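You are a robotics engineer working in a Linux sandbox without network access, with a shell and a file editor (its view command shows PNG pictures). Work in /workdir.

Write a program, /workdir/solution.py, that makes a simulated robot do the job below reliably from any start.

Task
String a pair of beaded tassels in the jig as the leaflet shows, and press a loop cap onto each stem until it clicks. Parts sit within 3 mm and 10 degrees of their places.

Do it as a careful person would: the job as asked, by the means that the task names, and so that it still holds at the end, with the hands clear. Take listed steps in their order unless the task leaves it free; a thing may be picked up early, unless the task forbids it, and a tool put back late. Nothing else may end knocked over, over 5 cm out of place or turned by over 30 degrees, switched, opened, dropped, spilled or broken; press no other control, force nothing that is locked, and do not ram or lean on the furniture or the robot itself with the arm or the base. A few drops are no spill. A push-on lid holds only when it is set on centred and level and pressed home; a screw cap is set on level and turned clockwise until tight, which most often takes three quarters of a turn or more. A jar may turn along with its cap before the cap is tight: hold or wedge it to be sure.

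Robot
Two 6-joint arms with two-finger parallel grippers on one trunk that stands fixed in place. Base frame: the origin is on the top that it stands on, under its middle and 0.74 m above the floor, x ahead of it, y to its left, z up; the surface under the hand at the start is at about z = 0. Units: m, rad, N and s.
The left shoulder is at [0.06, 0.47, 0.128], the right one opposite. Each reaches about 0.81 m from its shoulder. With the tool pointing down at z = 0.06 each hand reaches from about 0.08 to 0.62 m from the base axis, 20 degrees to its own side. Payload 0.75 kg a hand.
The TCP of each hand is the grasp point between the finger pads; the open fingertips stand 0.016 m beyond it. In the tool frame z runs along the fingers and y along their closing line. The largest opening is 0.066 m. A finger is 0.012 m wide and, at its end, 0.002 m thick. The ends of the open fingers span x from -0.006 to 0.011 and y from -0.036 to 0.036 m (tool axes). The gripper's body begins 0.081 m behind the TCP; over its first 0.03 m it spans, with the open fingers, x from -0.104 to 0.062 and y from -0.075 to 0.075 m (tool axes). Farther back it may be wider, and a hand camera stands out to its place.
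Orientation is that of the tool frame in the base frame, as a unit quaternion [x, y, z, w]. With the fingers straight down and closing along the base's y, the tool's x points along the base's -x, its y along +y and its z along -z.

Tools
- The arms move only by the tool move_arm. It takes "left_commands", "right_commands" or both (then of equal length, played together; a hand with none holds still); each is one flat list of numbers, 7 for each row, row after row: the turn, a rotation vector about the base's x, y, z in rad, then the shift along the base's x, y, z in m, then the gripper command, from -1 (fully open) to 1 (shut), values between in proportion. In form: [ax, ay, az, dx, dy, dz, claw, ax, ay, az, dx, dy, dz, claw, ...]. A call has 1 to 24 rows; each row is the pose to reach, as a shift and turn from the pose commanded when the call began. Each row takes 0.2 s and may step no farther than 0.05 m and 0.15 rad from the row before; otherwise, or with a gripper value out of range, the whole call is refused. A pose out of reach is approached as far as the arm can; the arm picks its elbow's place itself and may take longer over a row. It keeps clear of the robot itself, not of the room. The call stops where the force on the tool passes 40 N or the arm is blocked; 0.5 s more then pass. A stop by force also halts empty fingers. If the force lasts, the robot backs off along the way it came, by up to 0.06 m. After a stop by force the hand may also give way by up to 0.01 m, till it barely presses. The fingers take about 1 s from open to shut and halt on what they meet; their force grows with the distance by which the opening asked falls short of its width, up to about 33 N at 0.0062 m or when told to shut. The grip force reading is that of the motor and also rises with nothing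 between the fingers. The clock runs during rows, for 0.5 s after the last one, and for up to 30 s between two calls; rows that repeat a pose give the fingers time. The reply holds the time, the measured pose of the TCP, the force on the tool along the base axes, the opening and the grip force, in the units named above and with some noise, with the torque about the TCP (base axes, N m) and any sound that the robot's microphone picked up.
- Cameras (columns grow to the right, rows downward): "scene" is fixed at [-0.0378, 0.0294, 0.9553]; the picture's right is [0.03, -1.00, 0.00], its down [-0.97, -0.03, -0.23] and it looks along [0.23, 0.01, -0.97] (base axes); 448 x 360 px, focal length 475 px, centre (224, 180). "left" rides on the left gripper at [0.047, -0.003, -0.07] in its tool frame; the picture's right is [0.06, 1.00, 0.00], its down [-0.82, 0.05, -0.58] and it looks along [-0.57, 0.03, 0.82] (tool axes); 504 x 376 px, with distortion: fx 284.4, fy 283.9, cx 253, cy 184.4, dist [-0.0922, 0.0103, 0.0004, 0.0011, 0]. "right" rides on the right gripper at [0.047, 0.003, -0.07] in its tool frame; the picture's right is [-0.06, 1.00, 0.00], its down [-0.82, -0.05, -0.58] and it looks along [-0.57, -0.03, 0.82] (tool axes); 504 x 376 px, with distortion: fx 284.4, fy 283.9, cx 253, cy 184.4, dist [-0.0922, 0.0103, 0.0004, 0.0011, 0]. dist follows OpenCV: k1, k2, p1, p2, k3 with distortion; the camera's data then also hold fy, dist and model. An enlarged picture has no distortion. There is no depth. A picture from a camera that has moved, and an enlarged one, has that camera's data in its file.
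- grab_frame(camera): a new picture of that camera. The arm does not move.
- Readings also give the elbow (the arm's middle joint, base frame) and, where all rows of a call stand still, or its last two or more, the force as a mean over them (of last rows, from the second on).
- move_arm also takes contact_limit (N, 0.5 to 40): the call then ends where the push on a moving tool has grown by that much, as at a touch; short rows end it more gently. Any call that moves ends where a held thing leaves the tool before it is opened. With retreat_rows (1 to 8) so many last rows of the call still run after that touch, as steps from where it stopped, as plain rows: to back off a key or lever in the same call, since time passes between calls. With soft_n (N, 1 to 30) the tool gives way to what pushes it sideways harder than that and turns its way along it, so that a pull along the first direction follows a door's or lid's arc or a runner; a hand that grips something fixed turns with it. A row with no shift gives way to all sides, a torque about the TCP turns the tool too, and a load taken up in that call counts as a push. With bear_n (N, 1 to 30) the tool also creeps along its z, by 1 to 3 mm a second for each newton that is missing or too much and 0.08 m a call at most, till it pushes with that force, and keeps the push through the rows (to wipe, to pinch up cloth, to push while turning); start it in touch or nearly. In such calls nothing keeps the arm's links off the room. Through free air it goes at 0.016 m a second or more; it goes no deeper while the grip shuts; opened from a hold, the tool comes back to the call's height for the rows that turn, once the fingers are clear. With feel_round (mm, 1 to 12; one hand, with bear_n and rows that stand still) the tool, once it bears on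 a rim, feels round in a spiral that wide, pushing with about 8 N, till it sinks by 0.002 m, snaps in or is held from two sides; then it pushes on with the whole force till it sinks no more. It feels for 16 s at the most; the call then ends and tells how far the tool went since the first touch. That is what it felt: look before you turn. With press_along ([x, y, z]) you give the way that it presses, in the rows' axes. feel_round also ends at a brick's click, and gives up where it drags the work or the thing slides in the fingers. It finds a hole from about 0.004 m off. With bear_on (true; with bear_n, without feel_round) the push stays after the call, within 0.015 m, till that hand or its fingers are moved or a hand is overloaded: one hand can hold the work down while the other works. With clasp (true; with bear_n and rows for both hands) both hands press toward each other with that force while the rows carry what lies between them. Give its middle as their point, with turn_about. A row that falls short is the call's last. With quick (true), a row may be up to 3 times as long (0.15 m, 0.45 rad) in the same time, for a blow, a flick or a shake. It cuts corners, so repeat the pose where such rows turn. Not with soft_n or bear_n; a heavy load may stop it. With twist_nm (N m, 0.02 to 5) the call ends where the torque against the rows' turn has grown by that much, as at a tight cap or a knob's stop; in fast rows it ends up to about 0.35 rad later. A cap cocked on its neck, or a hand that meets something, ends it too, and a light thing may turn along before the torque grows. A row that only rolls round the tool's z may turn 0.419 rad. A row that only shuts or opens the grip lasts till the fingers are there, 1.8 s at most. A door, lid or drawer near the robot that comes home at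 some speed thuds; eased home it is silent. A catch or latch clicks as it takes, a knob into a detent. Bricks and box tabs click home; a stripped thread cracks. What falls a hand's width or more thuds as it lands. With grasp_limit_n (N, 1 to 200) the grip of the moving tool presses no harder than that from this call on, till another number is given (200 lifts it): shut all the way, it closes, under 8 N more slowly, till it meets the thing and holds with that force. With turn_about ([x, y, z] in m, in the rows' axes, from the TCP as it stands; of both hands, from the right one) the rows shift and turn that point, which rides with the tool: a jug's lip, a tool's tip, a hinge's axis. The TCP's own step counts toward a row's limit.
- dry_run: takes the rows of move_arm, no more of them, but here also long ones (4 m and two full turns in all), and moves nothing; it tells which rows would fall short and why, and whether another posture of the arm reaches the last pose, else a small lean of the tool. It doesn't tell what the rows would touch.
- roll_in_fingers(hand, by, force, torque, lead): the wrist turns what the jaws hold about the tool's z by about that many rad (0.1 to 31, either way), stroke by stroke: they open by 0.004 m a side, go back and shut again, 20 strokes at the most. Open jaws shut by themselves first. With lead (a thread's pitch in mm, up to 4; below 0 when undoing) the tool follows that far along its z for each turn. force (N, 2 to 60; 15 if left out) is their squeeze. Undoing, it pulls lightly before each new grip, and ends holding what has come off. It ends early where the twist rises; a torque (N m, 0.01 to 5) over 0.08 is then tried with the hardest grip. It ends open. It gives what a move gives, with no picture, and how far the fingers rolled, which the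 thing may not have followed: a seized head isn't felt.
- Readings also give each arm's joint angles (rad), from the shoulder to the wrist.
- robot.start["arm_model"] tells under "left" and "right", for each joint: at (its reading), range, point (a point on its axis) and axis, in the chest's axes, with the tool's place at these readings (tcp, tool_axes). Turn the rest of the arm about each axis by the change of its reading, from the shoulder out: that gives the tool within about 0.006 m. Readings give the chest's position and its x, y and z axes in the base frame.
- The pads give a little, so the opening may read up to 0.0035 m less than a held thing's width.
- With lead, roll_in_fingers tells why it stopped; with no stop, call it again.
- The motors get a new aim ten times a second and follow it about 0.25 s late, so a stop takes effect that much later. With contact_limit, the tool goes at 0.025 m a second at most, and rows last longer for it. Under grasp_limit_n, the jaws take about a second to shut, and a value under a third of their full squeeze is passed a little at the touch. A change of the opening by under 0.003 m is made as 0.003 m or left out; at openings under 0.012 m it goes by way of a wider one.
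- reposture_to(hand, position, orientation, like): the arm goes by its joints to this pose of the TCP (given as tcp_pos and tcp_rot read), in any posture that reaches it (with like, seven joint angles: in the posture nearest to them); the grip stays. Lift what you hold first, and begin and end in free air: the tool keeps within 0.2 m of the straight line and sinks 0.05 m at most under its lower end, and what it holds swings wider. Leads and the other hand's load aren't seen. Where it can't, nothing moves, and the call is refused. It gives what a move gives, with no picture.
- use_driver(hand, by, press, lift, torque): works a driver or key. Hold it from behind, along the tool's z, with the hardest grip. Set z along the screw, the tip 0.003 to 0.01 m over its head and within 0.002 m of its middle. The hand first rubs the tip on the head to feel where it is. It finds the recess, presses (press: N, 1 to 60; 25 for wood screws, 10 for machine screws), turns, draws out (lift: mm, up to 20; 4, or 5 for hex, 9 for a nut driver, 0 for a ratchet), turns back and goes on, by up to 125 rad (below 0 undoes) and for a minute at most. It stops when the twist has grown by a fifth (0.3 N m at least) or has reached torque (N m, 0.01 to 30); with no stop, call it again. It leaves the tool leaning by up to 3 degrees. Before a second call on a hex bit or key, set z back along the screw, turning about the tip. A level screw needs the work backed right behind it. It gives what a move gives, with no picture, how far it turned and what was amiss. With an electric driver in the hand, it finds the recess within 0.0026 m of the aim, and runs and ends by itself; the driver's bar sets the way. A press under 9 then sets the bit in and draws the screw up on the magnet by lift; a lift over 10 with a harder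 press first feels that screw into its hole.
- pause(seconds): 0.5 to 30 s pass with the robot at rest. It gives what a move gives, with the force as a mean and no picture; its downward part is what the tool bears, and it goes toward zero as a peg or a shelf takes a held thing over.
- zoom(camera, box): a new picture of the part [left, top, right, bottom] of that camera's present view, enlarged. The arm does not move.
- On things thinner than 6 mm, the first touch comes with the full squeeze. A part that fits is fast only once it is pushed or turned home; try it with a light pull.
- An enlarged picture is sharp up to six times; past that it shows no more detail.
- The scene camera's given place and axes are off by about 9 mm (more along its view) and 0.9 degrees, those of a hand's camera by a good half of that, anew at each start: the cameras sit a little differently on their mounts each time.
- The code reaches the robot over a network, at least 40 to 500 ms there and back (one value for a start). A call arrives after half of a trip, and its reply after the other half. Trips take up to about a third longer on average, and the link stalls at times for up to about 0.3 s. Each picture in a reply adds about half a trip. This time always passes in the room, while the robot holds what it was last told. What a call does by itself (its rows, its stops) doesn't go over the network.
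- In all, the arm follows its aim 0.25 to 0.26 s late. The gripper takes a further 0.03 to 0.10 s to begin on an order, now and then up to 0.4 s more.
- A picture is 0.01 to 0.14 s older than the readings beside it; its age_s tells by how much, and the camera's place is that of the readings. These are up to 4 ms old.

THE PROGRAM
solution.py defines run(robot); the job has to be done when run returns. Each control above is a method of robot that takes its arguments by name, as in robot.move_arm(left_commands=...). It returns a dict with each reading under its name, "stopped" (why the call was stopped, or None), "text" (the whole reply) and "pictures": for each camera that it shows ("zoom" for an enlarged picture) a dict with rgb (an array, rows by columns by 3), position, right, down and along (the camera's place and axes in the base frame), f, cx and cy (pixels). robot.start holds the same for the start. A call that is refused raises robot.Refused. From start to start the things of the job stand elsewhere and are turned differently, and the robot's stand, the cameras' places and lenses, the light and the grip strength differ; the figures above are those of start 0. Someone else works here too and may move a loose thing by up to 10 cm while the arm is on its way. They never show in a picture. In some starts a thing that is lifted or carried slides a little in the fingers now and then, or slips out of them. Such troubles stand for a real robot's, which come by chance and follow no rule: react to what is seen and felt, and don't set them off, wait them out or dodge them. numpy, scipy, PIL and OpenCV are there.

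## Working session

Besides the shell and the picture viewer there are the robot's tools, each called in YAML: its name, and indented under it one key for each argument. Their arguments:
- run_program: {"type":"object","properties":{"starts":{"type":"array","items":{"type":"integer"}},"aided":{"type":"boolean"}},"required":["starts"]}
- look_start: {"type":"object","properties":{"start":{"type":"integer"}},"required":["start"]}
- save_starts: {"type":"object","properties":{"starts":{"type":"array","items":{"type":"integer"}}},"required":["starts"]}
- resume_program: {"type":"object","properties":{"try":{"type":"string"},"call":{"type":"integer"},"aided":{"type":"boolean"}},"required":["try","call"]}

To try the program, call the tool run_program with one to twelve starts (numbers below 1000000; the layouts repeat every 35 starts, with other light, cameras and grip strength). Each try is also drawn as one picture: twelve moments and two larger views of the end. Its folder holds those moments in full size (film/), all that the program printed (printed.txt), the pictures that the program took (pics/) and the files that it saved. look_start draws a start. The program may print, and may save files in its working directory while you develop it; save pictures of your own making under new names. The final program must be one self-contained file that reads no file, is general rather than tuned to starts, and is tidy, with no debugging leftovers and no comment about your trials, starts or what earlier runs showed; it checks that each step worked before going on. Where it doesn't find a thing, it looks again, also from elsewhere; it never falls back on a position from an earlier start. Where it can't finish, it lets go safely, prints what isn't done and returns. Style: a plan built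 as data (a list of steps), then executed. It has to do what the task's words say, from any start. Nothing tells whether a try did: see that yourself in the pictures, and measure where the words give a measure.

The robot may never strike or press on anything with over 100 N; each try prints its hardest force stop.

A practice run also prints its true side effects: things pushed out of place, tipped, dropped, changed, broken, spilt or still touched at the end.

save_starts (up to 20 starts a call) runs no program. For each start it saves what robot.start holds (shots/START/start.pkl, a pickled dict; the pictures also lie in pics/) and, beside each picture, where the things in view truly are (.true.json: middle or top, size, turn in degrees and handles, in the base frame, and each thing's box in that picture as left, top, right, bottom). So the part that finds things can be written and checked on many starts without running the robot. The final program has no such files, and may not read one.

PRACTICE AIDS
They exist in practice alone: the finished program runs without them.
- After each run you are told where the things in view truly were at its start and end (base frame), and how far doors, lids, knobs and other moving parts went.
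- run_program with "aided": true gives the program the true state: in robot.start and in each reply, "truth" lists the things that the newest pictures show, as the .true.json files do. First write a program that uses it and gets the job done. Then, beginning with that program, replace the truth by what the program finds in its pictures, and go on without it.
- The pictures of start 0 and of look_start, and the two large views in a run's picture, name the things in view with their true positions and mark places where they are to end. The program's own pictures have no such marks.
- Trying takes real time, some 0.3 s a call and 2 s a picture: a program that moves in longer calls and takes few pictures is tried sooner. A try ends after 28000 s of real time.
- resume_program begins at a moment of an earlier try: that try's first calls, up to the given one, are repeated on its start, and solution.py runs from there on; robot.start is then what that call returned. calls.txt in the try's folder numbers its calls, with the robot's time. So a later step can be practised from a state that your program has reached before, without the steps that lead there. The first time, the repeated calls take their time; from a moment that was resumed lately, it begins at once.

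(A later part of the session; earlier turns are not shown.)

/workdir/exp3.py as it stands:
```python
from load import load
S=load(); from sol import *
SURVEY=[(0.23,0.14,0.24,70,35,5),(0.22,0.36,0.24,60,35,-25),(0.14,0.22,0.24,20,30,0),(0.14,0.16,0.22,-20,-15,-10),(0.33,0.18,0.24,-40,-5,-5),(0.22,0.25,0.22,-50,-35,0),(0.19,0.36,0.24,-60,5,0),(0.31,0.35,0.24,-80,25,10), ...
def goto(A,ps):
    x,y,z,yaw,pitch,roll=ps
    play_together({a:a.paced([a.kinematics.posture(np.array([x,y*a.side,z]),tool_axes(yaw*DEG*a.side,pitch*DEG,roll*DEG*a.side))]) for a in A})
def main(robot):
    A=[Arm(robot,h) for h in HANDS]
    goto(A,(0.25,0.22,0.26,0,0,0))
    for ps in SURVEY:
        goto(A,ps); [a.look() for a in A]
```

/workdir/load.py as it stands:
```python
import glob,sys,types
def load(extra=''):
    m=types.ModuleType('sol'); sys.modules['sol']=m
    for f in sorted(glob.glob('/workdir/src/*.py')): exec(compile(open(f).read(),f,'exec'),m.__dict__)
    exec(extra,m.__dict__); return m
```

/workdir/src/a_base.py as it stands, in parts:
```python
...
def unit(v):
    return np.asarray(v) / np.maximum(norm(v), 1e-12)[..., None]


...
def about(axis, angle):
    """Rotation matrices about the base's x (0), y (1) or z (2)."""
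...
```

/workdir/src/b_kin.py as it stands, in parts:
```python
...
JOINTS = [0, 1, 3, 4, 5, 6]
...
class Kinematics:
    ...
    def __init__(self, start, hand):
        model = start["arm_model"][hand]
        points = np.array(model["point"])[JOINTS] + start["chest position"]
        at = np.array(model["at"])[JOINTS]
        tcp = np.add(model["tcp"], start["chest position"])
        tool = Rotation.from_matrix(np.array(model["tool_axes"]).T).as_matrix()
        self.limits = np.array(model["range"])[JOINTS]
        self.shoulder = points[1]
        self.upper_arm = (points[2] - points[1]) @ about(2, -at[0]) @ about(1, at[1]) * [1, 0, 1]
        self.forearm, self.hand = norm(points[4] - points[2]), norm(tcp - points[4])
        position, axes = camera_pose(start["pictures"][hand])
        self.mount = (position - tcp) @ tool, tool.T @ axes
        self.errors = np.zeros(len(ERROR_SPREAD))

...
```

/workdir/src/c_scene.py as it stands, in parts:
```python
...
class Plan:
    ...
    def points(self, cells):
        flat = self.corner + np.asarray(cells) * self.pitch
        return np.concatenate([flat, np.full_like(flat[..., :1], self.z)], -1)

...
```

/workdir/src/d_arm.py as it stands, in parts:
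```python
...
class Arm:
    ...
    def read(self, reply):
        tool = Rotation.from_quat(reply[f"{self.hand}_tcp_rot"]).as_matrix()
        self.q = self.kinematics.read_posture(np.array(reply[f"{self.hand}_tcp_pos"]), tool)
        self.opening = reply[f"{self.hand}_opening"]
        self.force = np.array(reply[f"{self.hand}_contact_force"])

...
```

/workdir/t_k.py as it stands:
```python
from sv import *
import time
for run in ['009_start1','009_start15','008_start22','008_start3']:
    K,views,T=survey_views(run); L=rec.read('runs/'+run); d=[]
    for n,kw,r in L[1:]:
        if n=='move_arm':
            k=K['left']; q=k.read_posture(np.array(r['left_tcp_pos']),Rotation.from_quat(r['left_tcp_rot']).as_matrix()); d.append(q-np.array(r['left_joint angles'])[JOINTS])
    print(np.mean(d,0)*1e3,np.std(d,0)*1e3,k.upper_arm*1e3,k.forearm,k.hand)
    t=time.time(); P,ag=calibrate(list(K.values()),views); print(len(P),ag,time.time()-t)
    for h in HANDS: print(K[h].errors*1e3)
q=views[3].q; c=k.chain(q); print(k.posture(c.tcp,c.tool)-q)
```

run_program:
  starts: [4,5,6,7,9,10,11,12]
  aided: true

```text
start 4: the program crashed; ended at 0 s after 0 calls; force stops 0; side effects: none; picture: runs/010_start4/film.png
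truly, at the start (base frame, m): tassel jig middle [0.248, 0.149, 0.021], turned 166.0 degrees; pink tassel middle [0.309, 0.361, 0.09], turned 90.0 degrees; brass bell cap middle [0.253, 0.361, 0.016], turned 90.0 degrees; pink silk ball middle [0.312, 0.293, 0.02], turned 76.0 degrees; stone spacer middle [0.197, 0.305, 0.013], turned 90.0 degrees; green drum bead middle [0.271, 0.323, 0.019], turned -74.0 degrees; stone spacer middle [0.332, 0.232, 0.013], turned -22.0 degrees; pearl bead middle [0.041, 0.308, 0.007], turned -52.0 degrees; pink tassel middle [0.309, -0.181, 0.09], turned 90.0 degrees; brass bell cap middle [0.253, -0.181, 0.016], turned 90.0 degrees; pink silk ball middle [0.197, -0.125, 0.02], turned 90.0 degrees; stone spacer middle [0.197, -0.069, 0.013], turned 90.0 degrees; green drum bead middle [0.38, -0.044, 0.011], turned -154.0 degrees; stone spacer middle [0.333, -0.138, 0.013], turned -162.0 degrees; pearl bead middle [0.335, -0.102, 0.015], turned 100.0 degrees; brass loop cap middle [0.178, 0.235, 0.015], turned -61.0 degrees
truly, at the end (base frame, m): tassel jig middle [0.248, 0.149, 0.021], turned 166.0 degrees; pink tassel middle [0.309, 0.361, 0.09], turned 90.0 degrees; brass bell cap middle [0.253, 0.361, 0.016], turned 90.0 degrees; pink silk ball middle [0.312, 0.293, 0.02], turned 76.0 degrees; stone spacer middle [0.197, 0.305, 0.013], turned 90.0 degrees; green drum bead middle [0.271, 0.323, 0.019], turned -74.0 degrees; stone spacer middle [0.332, 0.232, 0.013], turned -22.0 degrees; pearl bead middle [0.041, 0.308, 0.007], turned -52.0 degrees; pink tassel middle [0.309, -0.181, 0.09], turned 90.0 degrees; brass bell cap middle [0.253, -0.181, 0.016], turned 90.0 degrees; pink silk ball middle [0.197, -0.125, 0.02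], turned 90.0 degrees; stone spacer middle [0.197, -0.069, 0.013], turned 90.0 degrees; green drum bead middle [0.38, -0.044, 0.011], turned -154.0 degrees; stone spacer middle [0.333, -0.138, 0.013], turned -162.0 degrees; pearl bead middle [0.335, -0.102, 0.015], turned 100.0 degrees; brass loop cap middle [0.178, 0.235, 0.015], turned -61.0 degrees
  r = _umath_linalg.det(a, signature=signature)
Traceback (most recent call last):
  File "solution.py", line 3, in run
    def run(robot): exp3.main(rec.Rec(robot))
                    ~~~~~~~~~^^^^^^^^^^^^^^^^
  File "/workdir/exp3.py", line 9, in main
    goto(A,(0.25,0.22,0.26,0,0,0))
    ~~~~^^^^^^^^^^^^^^^^^^^^^^^^^^
  File "/workdir/exp3.py", line 6, in goto
    play_together({a:a.paced([a.kinematics.posture(np.array([x,y*a.side,z]),tool_axes(yaw*DEG*a.side,pitch*DEG,roll*DEG*a.side))]) for a in A})
                     ~~~~~~~^^^^^^^^^^^^^^^^^^^^^^^^^^^^^^^^^^^^^^^^^^^^^^^^^^^^^^^^^^^^^^^^^^^^^^^^^^^^^^^^^^^^^^^^^^^^^^^^^^^^^^
  File "/workdir/src/d_arm.py", line 35, in paced
    shift, twist = norm(np.diff(tcp, axis=0)), norm(turn_of(tool[1:] @ tool[:-1].transpose(0, 2, 1)))
                                                    ~~~~~~~^^^^^^^^^^^^^^^^^^^^^^^^^^^^^^^^^^^^^^^^^
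  File "/workdir/src/a_base.py", line 39, in turn_of
    return Rotation.from_matrix(matrix).as_rotvec()
           ~~~~~~~~~~~~~~~~~~~~^^^^^^^^
  File "scipy/spatial/transform/_rotation.pyx", line 1159, in scipy.spatial.transform._rotation.Rotation.from_matrix
numpy.linalg.LinAlgError: SVD did not converge

start 5: the program ran to its end; ended at 41 s after 37 calls; force stops 0; side effects: none; picture: runs/010_start5/film.png
truly, at the start (base frame, m): tassel jig middle [0.21, -0.02, 0.021], turned 176.0 degrees; pink tassel middle [0.309, 0.261, 0.09], turned 90.0 degrees; brass bell cap middle [0.253, 0.261, 0.016], turned 90.0 degrees; pink silk ball middle [0.309, 0.205, 0.02], turned 90.0 degrees; stone spacer middle [0.131, 0.205, 0.005], turned 4.0 degrees; green drum bead middle [0.197, 0.261, 0.019], turned 90.0 degrees; stone spacer middle [0.309, 0.149, 0.013], turned 90.0 degrees; pearl bead middle [0.062, 0.227, 0.007], turned 95.0 degrees; pink tassel middle [0.31, -0.284, 0.09], turned 90.0 degrees; brass bell cap middle [0.254, -0.284, 0.016], turned 90.0 degrees; pink silk ball middle [0.213, -0.196, 0.02], turned -80.0 degrees; stone spacer middle [0.178, -0.125, 0.005], turned -130.0 degrees; green drum bead middle [0.327, -0.244, 0.019], turned -175.0 degrees; stone spacer middle [0.309, -0.172, 0.013], turned 90.0 degrees; pearl bead middle [0.191, -0.295, 0.015], turned 145.0 degrees; brass loop cap middle [0.266, 0.113, 0.007], turned -172.0 degrees
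truly, at the end (base frame, m): tassel jig middle [0.21, -0.02, 0.021], turned 176.0 degrees; pink tassel middle [0.309, 0.261, 0.09], turned 90.0 degrees; brass bell cap middle [0.253, 0.261, 0.016], turned 90.0 degrees; pink silk ball middle [0.309, 0.205, 0.02], turned 90.0 degrees; stone spacer middle [0.131, 0.205, 0.005], turned 4.0 degrees; green drum bead middle [0.197, 0.261, 0.019], turned 90.0 degrees; stone spacer middle [0.309, 0.149, 0.013], turned 90.0 degrees; pearl bead middle [0.062, 0.227, 0.007], turned 95.0 degrees; pink tassel middle [0.31, -0.284, 0.09], turned 90.0 degrees; brass bell cap middle [0.254, -0.284, 0.016], turned 90.0 degrees; pink silk ball middle [0.213, -0.196, 0.02], turned -80.0 degrees; stone spacer middle [0.178, -0.125, 0.005], turned -130.0 degrees; green drum bead middle [0.327, -0.244, 0.019], turned -175.0 degrees; stone spacer middle [0.309, -0.172, 0.013], turned 90.0 degrees; pearl bead middle [0.191, -0.295, 0.015], turned 145.0 degrees; brass loop cap middle [0.266, 0.113, 0.007], turned -172.0 degrees

start 6: the program crashed; ended at 0 s after 0 calls; force stops 0; side effects: none; picture: runs/010_start6/film.png
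truly, at the start (base frame, m): tassel jig middle [0.266, 0.025, 0.021], turned -163.0 degrees; pink tassel middle [0.309, 0.311, 0.09], turned 90.0 degrees; brass bell cap middle [0.253, 0.311, 0.016], turned 90.0 degrees; pink silk ball middle [0.309, 0.255, 0.02], turned 90.0 degrees; stone spacer middle [0.123, 0.278, 0.005], turned 158.0 degrees; green drum bead middle [0.192, 0.354, 0.01], turned 178.0 degrees; stone spacer middle [0.333, 0.217, 0.013], turned -16.0 degrees; pearl bead middle [0.248, 0.264, 0.015], turned -150.0 degrees; pink tassel middle [0.309, -0.231, 0.09], turned 90.0 degrees; brass bell cap middle [0.175, -0.244, 0.016], turned -164.0 degrees; pink silk ball middle [0.197, -0.175, 0.02], turned 90.0 degrees; stone spacer middle [0.209, -0.083, 0.009], turned 4.0 degrees; green drum bead middle [0.309, -0.175, 0.019], turned 90.0 degrees; stone spacer middle [0.334, -0.087, 0.009], turned -99.0 degrees; pearl bead middle [0.142, -0.114, 0.007], turned 6.0 degrees; brass loop cap middle [0.21, 0.235, 0.015], turned 103.0 degrees
truly, at the end (base frame, m): tassel jig middle [0.266, 0.025, 0.021], turned -163.0 degrees; pink tassel middle [0.309, 0.311, 0.09], turned 90.0 degrees; brass bell cap middle [0.253, 0.311, 0.016], turned 90.0 degrees; pink silk ball middle [0.309, 0.255, 0.02], turned 90.0 degrees; stone spacer middle [0.123, 0.278, 0.005], turned 158.0 degrees; green drum bead middle [0.192, 0.354, 0.01], turned 178.0 degrees; stone spacer middle [0.333, 0.217, 0.013], turned -16.0 degrees; pearl bead middle [0.248, 0.264, 0.015], turned -150.0 degrees; pink tassel middle [0.309, -0.231, 0.09], turned 90.0 degrees; brass bell cap middle [0.175, -0.244, 0.016], turned -164.0 degrees; pink silk ball middle [0.197, -0.175,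 0.02], turned 90.0 degrees; stone spacer middle [0.209, -0.083, 0.009], turned 4.0 degrees; green drum bead middle [0.309, -0.175, 0.019], turned 90.0 degrees; stone spacer middle [0.334, -0.087, 0.009], turned -99.0 degrees; pearl bead middle [0.142, -0.114, 0.007], turned 6.0 degrees; brass loop cap middle [0.21, 0.235, 0.015], turned 103.0 degrees
  r = _umath_linalg.det(a, signature=signature)
Traceback (most recent call last):
  File "solution.py", line 3, in run
    def run(robot): exp3.main(rec.Rec(robot))
                    ~~~~~~~~~^^^^^^^^^^^^^^^^
  File "/workdir/exp3.py", line 9, in main
    goto(A,(0.25,0.22,0.26,0,0,0))
    ~~~~^^^^^^^^^^^^^^^^^^^^^^^^^^
  File "/workdir/exp3.py", line 6, in goto
    play_together({a:a.paced([a.kinematics.posture(np.array([x,y*a.side,z]),tool_axes(yaw*DEG*a.side,pitch*DEG,roll*DEG*a.side))]) for a in A})
                     ~~~~~~~^^^^^^^^^^^^^^^^^^^^^^^^^^^^^^^^^^^^^^^^^^^^^^^^^^^^^^^^^^^^^^^^^^^^^^^^^^^^^^^^^^^^^^^^^^^^^^^^^^^^^^
  File "/workdir/src/d_arm.py", line 35, in paced
    shift, twist = norm(np.diff(tcp, axis=0)), norm(turn_of(tool[1:] @ tool[:-1].transpose(0, 2, 1)))
                                                    ~~~~~~~^^^^^^^^^^^^^^^^^^^^^^^^^^^^^^^^^^^^^^^^^
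  File "/workdir/src/a_base.py", line 39, in turn_of
    return Rotation.from_matrix(matrix).as_rotvec()
           ~~~~~~~~~~~~~~~~~~~~^^^^^^^^
  File "scipy/spatial/transform/_rotation.pyx", line 1159, in scipy.spatial.transform._rotation.Rotation.from_matrix
numpy.linalg.LinAlgError: SVD did not converge

start 7: the program ran to its end; ended at 44 s after 37 calls; force stops 0; side effects: none; picture: runs/010_start7/film.png
truly, at the start (base frame, m): tassel jig middle [0.185, 0.005, 0.021], turned 114.0 degrees; pink tassel middle [0.309, 0.261, 0.09], turned 90.0 degrees; brass bell cap middle [0.301, 0.098, 0.008], turned 53.0 degrees; pink silk ball middle [0.309, 0.205, 0.02], turned 90.0 degrees; stone spacer middle [0.123, 0.21, 0.005], turned -109.0 degrees; green drum bead middle [0.212, 0.274, 0.019], turned -81.0 degrees; stone spacer middle [0.318, 0.155, 0.013], turned 144.0 degrees; pearl bead middle [0.255, 0.224, 0.015], turned 169.0 degrees; pink tassel middle [0.309, -0.281, 0.09], turned 90.0 degrees; brass bell cap middle [0.253, -0.281, 0.016], turned 90.0 degrees; pink silk ball middle [0.197, -0.225, 0.02], turned 90.0 degrees; stone spacer middle [0.213, -0.168, 0.013], turned 177.0 degrees; green drum bead middle [0.33, -0.228, 0.019], turned 46.0 degrees; stone spacer middle [0.331, -0.144, 0.013], turned 103.0 degrees; pearl bead middle [0.197, -0.281, 0.015], turned 90.0 degrees; brass loop cap middle [0.147, 0.135, 0.006], turned 0.0 degrees
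truly, at the end (base frame, m): tassel jig middle [0.185, 0.005, 0.021], turned 114.0 degrees; pink tassel middle [0.309, 0.261, 0.09], turned 90.0 degrees; brass bell cap middle [0.301, 0.098, 0.008], turned 53.0 degrees; pink silk ball middle [0.309, 0.205, 0.02], turned 90.0 degrees; stone spacer middle [0.123, 0.21, 0.005], turned -109.0 degrees; green drum bead middle [0.212, 0.274, 0.019], turned -81.0 degrees; stone spacer middle [0.318, 0.155, 0.013], turned 144.0 degrees; pearl bead middle [0.255, 0.224, 0.015], turned 169.0 degrees; pink tassel middle [0.309, -0.281, 0.09], turned 90.0 degrees; brass bell cap middle [0.253, -0.281, 0.016], turned 90.0 degrees; pink silk ball middle [0.197, -0.225, 0.02], turned 90.0 degrees; stone spacer middle [0.213, -0.168, 0.013], turned 177.0 degrees; green drum bead middle [0.33, -0.228, 0.019], turned 46.0 degrees; stone spacer middle [0.331, -0.144, 0.013], turned 103.0 degrees; pearl bead middle [0.197, -0.281, 0.015], turned 90.0 degrees; brass loop cap middle [0.147, 0.135, 0.006], turned 0.0 degrees

start 9: the program crashed; ended at 0 s after 0 calls; force stops 0; side effects: none; picture: runs/010_start9/film.png
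truly, at the start (base frame, m): tassel jig middle [0.326, 0.074, 0.021], turned -23.0 degrees; pink tassel middle [0.359, 0.361, 0.09], turned 90.0 degrees; brass bell cap middle [0.303, 0.361, 0.016], turned 90.0 degrees; pink silk ball middle [0.424, 0.306, 0.012], turned 118.0 degrees; stone spacer middle [0.125, 0.343, 0.005], turned 121.0 degrees; green drum bead middle [0.249, 0.374, 0.019], turned 162.0 degrees; stone spacer middle [0.359, 0.249, 0.013], turned 90.0 degrees; pink tassel middle [0.359, -0.168, 0.09], turned 95.0 degrees; brass bell cap middle [0.289, -0.19, 0.016], turned 171.0 degrees; pink silk ball middle [0.283, -0.115, 0.02], turned 156.0 degrees; stone spacer middle [0.238, -0.065, 0.013], turned 95.0 degrees; green drum bead middle [0.354, -0.112, 0.019], turned 95.0 degrees; stone spacer middle [0.35, -0.056, 0.013], turned 95.0 degrees; pearl bead middle [0.248, -0.177, 0.015], turned 95.0 degrees; brass loop cap middle [0.354, 0.194, 0.007], turned -44.0 degrees; brass loop cap middle [0.325, -0.132, 0.015], turned -163.0 degrees
truly, at the end (base frame, m): tassel jig middle [0.326, 0.074, 0.021], turned -23.0 degrees; pink tassel middle [0.359, 0.361, 0.09], turned 90.0 degrees; brass bell cap middle [0.303, 0.361, 0.016], turned 90.0 degrees; pink silk ball middle [0.424, 0.306, 0.012], turned 118.0 degrees; stone spacer middle [0.125, 0.343, 0.005], turned 121.0 degrees; green drum bead middle [0.249, 0.374, 0.019], turned 162.0 degrees; stone spacer middle [0.359, 0.249, 0.013], turned 90.0 degrees; pink tassel middle [0.359, -0.168, 0.09], turned 95.0 degrees; brass bell cap middle [0.289, -0.19, 0.016], turned 171.0 degrees; pink silk ball middle [0.283, -0.115, 0.02], turned 156.0 degrees; stone spacer middle [0.238, -0.065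, 0.013], turned 95.0 degrees; green drum bead middle [0.354, -0.112, 0.019], turned 95.0 degrees; stone spacer middle [0.35, -0.056, 0.013], turned 95.0 degrees; pearl bead middle [0.248, -0.177, 0.015], turned 95.0 degrees; brass loop cap middle [0.354, 0.194, 0.007], turned -44.0 degrees; brass loop cap middle [0.325, -0.132, 0.015], turned -163.0 degrees
  r = _umath_linalg.det(a, signature=signature)
Traceback (most recent call last):
  File "solution.py", line 3, in run
    def run(robot): exp3.main(rec.Rec(robot))
                    ~~~~~~~~~^^^^^^^^^^^^^^^^
  File "/workdir/exp3.py", line 9, in main
    goto(A,(0.25,0.22,0.26,0,0,0))
    ~~~~^^^^^^^^^^^^^^^^^^^^^^^^^^
  File "/workdir/exp3.py", line 6, in goto
    play_together({a:a.paced([a.kinematics.posture(np.array([x,y*a.side,z]),tool_axes(yaw*DEG*a.side,pitch*DEG,roll*DEG*a.side))]) for a in A})
                     ~~~~~~~^^^^^^^^^^^^^^^^^^^^^^^^^^^^^^^^^^^^^^^^^^^^^^^^^^^^^^^^^^^^^^^^^^^^^^^^^^^^^^^^^^^^^^^^^^^^^^^^^^^^^^
  File "/workdir/src/d_arm.py", line 35, in paced
    shift, twist = norm(np.diff(tcp, axis=0)), norm(turn_of(tool[1:] @ tool[:-1].transpose(0, 2, 1)))
                                                    ~~~~~~~^^^^^^^^^^^^^^^^^^^^^^^^^^^^^^^^^^^^^^^^^
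  File "/workdir/src/a_base.py", line 39, in turn_of
    return Rotation.from_matrix(matrix).as_rotvec()
           ~~~~~~~~~~~~~~~~~~~~^^^^^^^^
  File "scipy/spatial/transform/_rotation.pyx", line 1159, in scipy.spatial.transform._rotation.Rotation.from_matrix
numpy.linalg.LinAlgError: SVD did not converge

start 10: the program crashed; ended at 0 s after 0 calls; force stops 0; side effects: none; picture: runs/010_start10/film.png
truly, at the start (base frame, m): tassel jig middle [0.275, -0.002, 0.021], turned 175.0 degrees; pink tassel middle [0.309, 0.311, 0.09], turned 90.0 degrees; brass bell cap middle [0.253, 0.311, 0.016], turned 90.0 degrees; pink silk ball middle [0.322, 0.265, 0.02], turned 123.0 degrees; stone spacer middle [0.117, 0.285, 0.005], turned -34.0 degrees; stone spacer middle [0.329, 0.221, 0.013], turned -49.0 degrees; pearl bead middle [0.253, 0.255, 0.015], turned 90.0 degrees; pink tassel middle [0.309, -0.231, 0.09], turned 90.0 degrees; brass bell cap middle [0.238, -0.239, 0.016], turned -69.0 degrees; pink silk ball middle [0.184, -0.164, 0.02], turned -42.0 degrees; stone spacer middle [0.22, -0.104, 0.013], turned -170.0 degrees; green drum bead middle [0.328, -0.191, 0.019], turned -128.0 degrees; stone spacer middle [0.342, -0.114, 0.009], turned -76.0 degrees; pearl bead middle [0.197, -0.231, 0.015], turned 90.0 degrees; brass loop cap middle [0.197, 0.199, 0.02], turned 90.0 degrees; brass loop cap middle [0.253, -0.175, 0.02], turned 90.0 degrees
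truly, at the end (base frame, m): tassel jig middle [0.275, -0.002, 0.021], turned 175.0 degrees; pink tassel middle [0.309, 0.311, 0.09], turned 90.0 degrees; brass bell cap middle [0.253, 0.311, 0.016], turned 90.0 degrees; pink silk ball middle [0.322, 0.265, 0.02], turned 123.0 degrees; stone spacer middle [0.117, 0.285, 0.005], turned -34.0 degrees; stone spacer middle [0.329, 0.221, 0.013], turned -49.0 degrees; pearl bead middle [0.253, 0.255, 0.015], turned 90.0 degrees; pink tassel middle [0.309, -0.231, 0.09], turned 90.0 degrees; brass bell cap middle [0.238, -0.239, 0.016], turned -69.0 degrees; pink silk ball middle [0.184, -0.164, 0.02], turned -42.0 degrees; stone spacer middle [0.22, -0.104, 0.013], turned -170.0 degrees; green drum bead middle [0.328, -0.191, 0.019], turned -128.0 degrees; stone spacer middle [0.342, -0.114, 0.009], turned -76.0 degrees; pearl bead middle [0.197, -0.231, 0.015], turned 90.0 degrees; brass loop cap middle [0.197, 0.199, 0.02], turned 90.0 degrees; brass loop cap middle [0.253, -0.175, 0.02], turned 90.0 degrees
  r = _umath_linalg.det(a, signature=signature)
Traceback (most recent call last):
  File "solution.py", line 3, in run
    def run(robot): exp3.main(rec.Rec(robot))
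                    ~~~~~~~~~^^^^^^^^^^^^^^^^
  File "/workdir/exp3.py", line 9, in main
    goto(A,(0.25,0.22,0.26,0,0,0))
    ~~~~^^^^^^^^^^^^^^^^^^^^^^^^^^
  File "/workdir/exp3.py", line 6, in goto
    play_together({a:a.paced([a.kinematics.posture(np.array([x,y*a.side,z]),tool_axes(yaw*DEG*a.side,pitch*DEG,roll*DEG*a.side))]) for a in A})
                     ~~~~~~~^^^^^^^^^^^^^^^^^^^^^^^^^^^^^^^^^^^^^^^^^^^^^^^^^^^^^^^^^^^^^^^^^^^^^^^^^^^^^^^^^^^^^^^^^^^^^^^^^^^^^^
  File "/workdir/src/d_arm.py", line 35, in paced
    shift, twist = norm(np.diff(tcp, axis=0)), norm(turn_of(tool[1:] @ tool[:-1].transpose(0, 2, 1)))
                                                    ~~~~~~~^^^^^^^^^^^^^^^^^^^^^^^^^^^^^^^^^^^^^^^^^
  File "/workdir/src/a_base.py", line 39, in turn_of
    return Rotation.from_matrix(matrix).as_rotvec()
           ~~~~~~~~~~~~~~~~~~~~^^^^^^^^
  File "scipy/spatial/transform/_rotation.pyx", line 1159, in scipy.spatial.transform._rotation.Rotation.from_matrix
numpy.linalg.LinAlgError: SVD did not converge

start 11: the program ran to its end; ended at 37 s after 37 calls; force stops 0; side effects: none; picture: runs/010_start11/film.png
truly, at the start (base frame, m): tassel jig middle [0.188, -0.025, 0.021], turned 131.0 degrees; pink tassel middle [0.309, 0.261, 0.09], turned 90.0 degrees; brass bell cap middle [0.253, 0.261, 0.016], turned 90.0 degrees; pink silk ball middle [0.309, 0.205, 0.02], turned 90.0 degrees; stone spacer middle [0.165, 0.21, 0.009], turned -166.0 degrees; green drum bead middle [0.214, 0.202, 0.019], turned -131.0 degrees; stone spacer middle [0.309, 0.149, 0.013], turned 90.0 degrees; pearl bead middle [0.253, 0.205, 0.015], turned 90.0 degrees; pink tassel middle [0.309, -0.281, 0.09], turned 90.0 degrees; brass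 bell cap middle [0.253, -0.281, 0.016], turned 90.0 degrees; pink silk ball middle [0.197, -0.225, 0.02], turned 90.0 degrees; stone spacer middle [0.181, -0.135, 0.008], turned 161.0 degrees; green drum bead middle [0.314, -0.233, 0.02], turned -131.0 degrees; stone spacer middle [0.309, -0.169, 0.013], turned 90.0 degrees; brass loop cap middle [0.194, 0.123, 0.015], turned -3.0 degrees; brass loop cap middle [0.253, -0.225, 0.02], turned 90.0 degrees
truly, at the end (base frame, m): tassel jig middle [0.188, -0.025, 0.021], turned 131.0 degrees; pink tassel middle [0.309, 0.261, 0.09], turned 90.0 degrees; brass bell cap middle [0.253, 0.261, 0.016], turned 90.0 degrees; pink silk ball middle [0.309, 0.205, 0.02], turned 90.0 degrees; stone spacer middle [0.165, 0.21, 0.009], turned -166.0 degrees; green drum bead middle [0.214, 0.202, 0.019], turned -131.0 degrees; stone spacer middle [0.309, 0.149, 0.013], turned 90.0 degrees; pearl bead middle [0.253, 0.205, 0.015], turned 90.0 degrees; pink tassel middle [0.309, -0.281, 0.09], turned 90.0 degrees; brass bell cap middle [0.253, -0.281, 0.016], turned 90.0 degrees; pink silk ball middle [0.197, -0.225, 0.02], turned 90.0 degrees; stone spacer middle [0.181, -0.135, 0.008], turned 161.0 degrees; green drum bead middle [0.314, -0.233, 0.02], turned -131.0 degrees; stone spacer middle [0.309, -0.169, 0.013], turned 90.0 degrees; pearl bead middle [0.197, -0.281, 0.015], turned 90.0 degrees; brass loop cap middle [0.194, 0.123, 0.015], turned -3.0 degrees

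start 12: the program ran to its end; ended at 47 s after 37 calls; force stops 0; side effects: none; picture: runs/010_start12/film.png
truly, at the start (base frame, m): tassel jig middle [0.299, 0.013, 0.021], turned -143.0 degrees; pink tassel middle [0.359, 0.261, 0.09], turned 90.0 degrees; brass bell cap middle [0.311, 0.276, 0.016], turned 7.0 degrees; pink silk ball middle [0.359, 0.205, 0.02], turned 90.0 degrees; stone spacer middle [0.247, 0.205, 0.013], turned 90.0 degrees; green drum bead middle [0.257, 0.067, 0.01], turned -138.0 degrees; stone spacer middle [0.359, 0.149, 0.013], turned 90.0 degrees; pearl bead middle [0.176, 0.23, 0.007], turned 4.0 degrees; pink tassel middle [0.359, -0.281, 0.09], turned 90.0 degrees; brass bell cap middle [0.303, -0.281, 0.016], turned 90.0 degrees; pink silk ball middle [0.238, -0.127, 0.012], turned -11.0 degrees; stone spacer middle [0.301, -0.132, 0.005], turned -150.0 degrees; green drum bead middle [0.241, -0.324, 0.01], turned 0.0 degrees; stone spacer middle [0.359, -0.169, 0.013], turned 90.0 degrees; pearl bead middle [0.406, -0.234, 0.008], turned -85.0 degrees; brass loop cap middle [0.299, 0.099, 0.006], turned -81.0 degrees
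truly, at the end (base frame, m): tassel jig middle [0.299, 0.013, 0.021], turned -143.0 degrees; pink tassel middle [0.359, 0.261, 0.09], turned 90.0 degrees; brass bell cap middle [0.311, 0.276, 0.016], turned 7.0 degrees; pink silk ball middle [0.359, 0.205, 0.02], turned 90.0 degrees; stone spacer middle [0.247, 0.205, 0.013], turned 90.0 degrees; green drum bead middle [0.257, 0.067, 0.01], turned -138.0 degrees; stone spacer middle [0.359, 0.149, 0.013], turned 90.0 degrees; pearl bead middle [0.176, 0.23, 0.007], turned 4.0 degrees; pink tassel middle [0.359, -0.281, 0.09], turned 90.0 degrees; brass bell cap middle [0.303, -0.281, 0.016], turned 90.0 degrees; pink silk ball middle [0.238, -0.127, 0.012], turned -11.0 degrees; stone spacer middle [0.301, -0.132, 0.005], turned -150.0 degrees; green drum bead middle [0.241, -0.324, 0.01], turned 0.0 degrees; stone spacer middle [0.359, -0.169, 0.013], turned 90.0 degrees; pearl bead middle [0.406, -0.234, 0.008], turned -85.0 degrees; brass loop cap middle [0.299, 0.099, 0.006], turned -81.0 degrees
```

```bash
cd /workdir; python3 - <<'E' 2>&1 | tail -30
from exp3 import *
import pickle
np.set_printoptions(precision=3,suppress=True,linewidth=200)
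class R: pass
for i in range(35):
    R.start=pickle.load(open(f'shots/{i}/start.pkl','rb'))
    for h in HANDS:
        a=Arm(R,h); ja=np.array(R.start[h+'_joint angles'])[JOINTS]
        if not np.abs(a.q-ja).max()<.01 and i<7: print(i,h,a.q,ja,R.start[h+'_tcp_pos'],a.kinematics.upper_arm,a.kinematics.forearm,a.kinematics.hand)
print(np.array([[pickle.load(open(f'shots/{i}/start.pkl','rb'))[h+'_tcp_pos'] for h in HANDS] for i in range(0,35,4)]).reshape(-1,6))
E
```

```text
0 right [-0.913  1.108  0.181  0.001  1.87  -0.909] [0.913 0.321 1.141 0.    1.696 0.909] [0.3325, -0.1171, 0.2269] [-0.12  0.    0.24] 0.29998674970738287 0.19973036824679413
1 right [-1.082    nan    nan    nan    nan    nan] [1.082 0.508 0.744 0.002 1.906 1.079] [0.2853, -0.0464, 0.2553] [-0.21  0.    0.15] 0.2999844829320343 0.1997282904347804
2 right [-0.721  0.509  0.948  0.001  1.699 -0.715] [0.721 0.166 1.363 0.    1.63  0.716] [0.3643, -0.2028, 0.2274] [-0.033  0.     0.285] 0.30001964935650466 0.19972315839681687
3 right [-1.053  1.086  0.119 -0.001  1.951 -1.049] [1.052 0.274 1.049 0.002 1.833 1.047] [0.2713, -0.0995, 0.2745] [-0.142  0.     0.243] 0.3000044166341555 0.19972005407569873
4 right [-1.117    nan    nan    nan    nan    nan] [1.117 0.789 0.337 0.002 2.03  1.112] [0.289, 0.0002, 0.2262] [-0.23   0.     0.008] 0.3000382308973308 0.19972055477591683
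5 right [-1.052  1.058  0.134  0.     1.966 -1.046] [1.052 0.264 1.044 0.    1.85  1.045] [0.2696, -0.1031, 0.2807] [-0.138  0.     0.247] 0.2999546965793335 0.19972388440043926
6 right [-0.936    nan    nan    nan    nan    nan] [0.935 0.443 0.951 0.002 1.765 0.929] [0.3412, -0.0878, 0.2267] [-0.154  0.     0.199] 0.3000528620093466 0.19972668825172063
[[ 0.361  0.21   0.228  0.333 -0.117  0.227]
 [ 0.308  0.36   0.329  0.289  0.     0.226]
 [ 0.379  0.313  0.228  0.35  -0.048  0.227]
 [ 0.336  0.106  0.227  0.302 -0.183  0.279]
 [ 0.327  0.131  0.227  0.326 -0.135  0.228]
 [ 0.411  0.331  0.228  0.351 -0.035  0.226]
 [ 0.3    0.187  0.286  0.327 -0.132  0.265]
 [ 0.328  0.13   0.227  0.314 -0.16   0.228]
 [ 0.441  0.356  0.227  0.351 -0.045  0.226]]
```

```bash
cd /workdir; python3 - <<'E'
s=open('src/b_kin.py').read()
s=s.replace("""        at = np.array(model["at"])[JOINTS]
""","")
s=s.replace("""        self.upper_arm = (points[2] - points[1]) @ about(2, -at[0]) @ about(1, at[1]) * [1, 0, 1]
""","""        forward, bone = unit(np.cross(model["axis"][1], UP)), points[2] - points[1]
        self.upper_arm = np.array([bone @ forward, 0, bone[2]]) @ about(1, model["at"][1])
""")
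open('src/b_kin.py','w').write(s)
E
python3 - <<'E' 2>&1 | tail -30
from exp3 import *
import pickle
np.set_printoptions(precision=3,suppress=True,linewidth=200)
class R: pass
w=0
for i in range(35):
    R.start=pickle.load(open(f'shots/{i}/start.pkl','rb'))
    for h in HANDS:
        a=Arm(R,h); ja=np.array(R.start[h+'_joint angles'])[JOINTS]*np.where([1,0,0,1,0,1],a.side,1)
        w=np.maximum(w,np.abs(a.q-ja))
print(w,a.kinematics.upper_arm,a.kinematics.limits.T)
E
python3 t_k.py | grep -v '^\[ *-*0\.[0-9]* .*0.299'; python3 t_shape.py
```

```text
[0.002 0.018 0.035 0.003 0.018 0.004] [0.06 0.   0.3 ] [[-3.054 -1.815  0.035 -3.054 -1.833 -3.054]
 [ 3.054  1.222  3.107  3.054  2.199  3.054]]
[ 0.22 -0.78  0.48 -0.12 -0.14  0.75] [1.08 0.85 1.23 1.34 1.24 1.57] [ 59.56   0.   300.01] 0.30001439965441656 0.19972325853540443
492 [np.int64(1871), np.int64(1604)] 2.7948598861694336
[-12.     0.57  -3.33  61.14  -8.98  11.47  -2.38   2.09   7.68   1.04   2.93   0.39   0.79  -4.1   -1.98  -5.31   4.34   9.68]
[  8.09   8.55 -10.87 -43.88  -9.45 -13.32   1.44  -2.1   -5.18  -1.04  -2.92  -0.39   0.85   5.96   2.37  -3.57  -0.84  -1.21]
297 [np.int64(1335), np.int64(1055)] 1.6991775035858154
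[  7.02  -8.16   1.43 -31.13  -8.14  24.2    2.69  10.82  -4.49   0.33  -1.     1.82   3.42   3.76  -1.32  -1.88   2.84   0.24]
[ -8.27   3.06  -2.34  56.99   9.33  -9.36  -7.07 -10.82   5.3   -0.34   1.    -1.82   8.49   3.63  -4.14  -3.89   1.81   4.69]
276 [np.int64(1007), np.int64(1247)] 1.7676756381988525
[ -2.2   -0.99   1.14  -2.91  14.94 -16.34  -0.49   8.5    1.41   0.2   -1.36   1.2   -0.45   2.6   -1.53   5.47   2.69  -1.27]
[  1.45   6.     3.72  -3.58  -3.13 -18.73  -2.4   -8.5   -0.93  -0.2    1.36  -1.2   -1.17   5.45   7.89  -1.45   4.99  -0.88]
478 [np.int64(2046), np.int64(1426)] 2.005711078643799
[  5.71 -10.94   1.87 -14.84 -20.48 -24.58   4.67   3.13  -3.66  -3.94   1.77  -1.33  -5.6    6.1    4.39  -2.08   0.23   4.37]
[  9.08  -0.71   7.3  -42.85  34.92  49.64  -1.45  -3.14  -5.81   3.93  -1.77   1.34   2.65  -3.5    2.84  -3.06   3.16  -3.14]
[-0. -0.  0. -0. -0. -0.]
bell cap [12.9 17.2 -7.3  1.9  3.2  7.4  1.6] 0.451
silk ball [13.  12.3  1.9  3.1 11.2  1.2] 0.714
spacer [9.7 8.9 3.9 1.9 3.1 4.6 1.3] 0.563
drum bead [10.3  6.1  7.  11.2  1.9  3.1  1.3  5.9  6.1 10.3] 0.645
pearl [8.5 8.6 4.8 7.1 1.9 3.1 1.2] 0.706
loop cap [ 6.3 -6.8  3.8  4.   4.1  1.8 11.4] 0.545
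```

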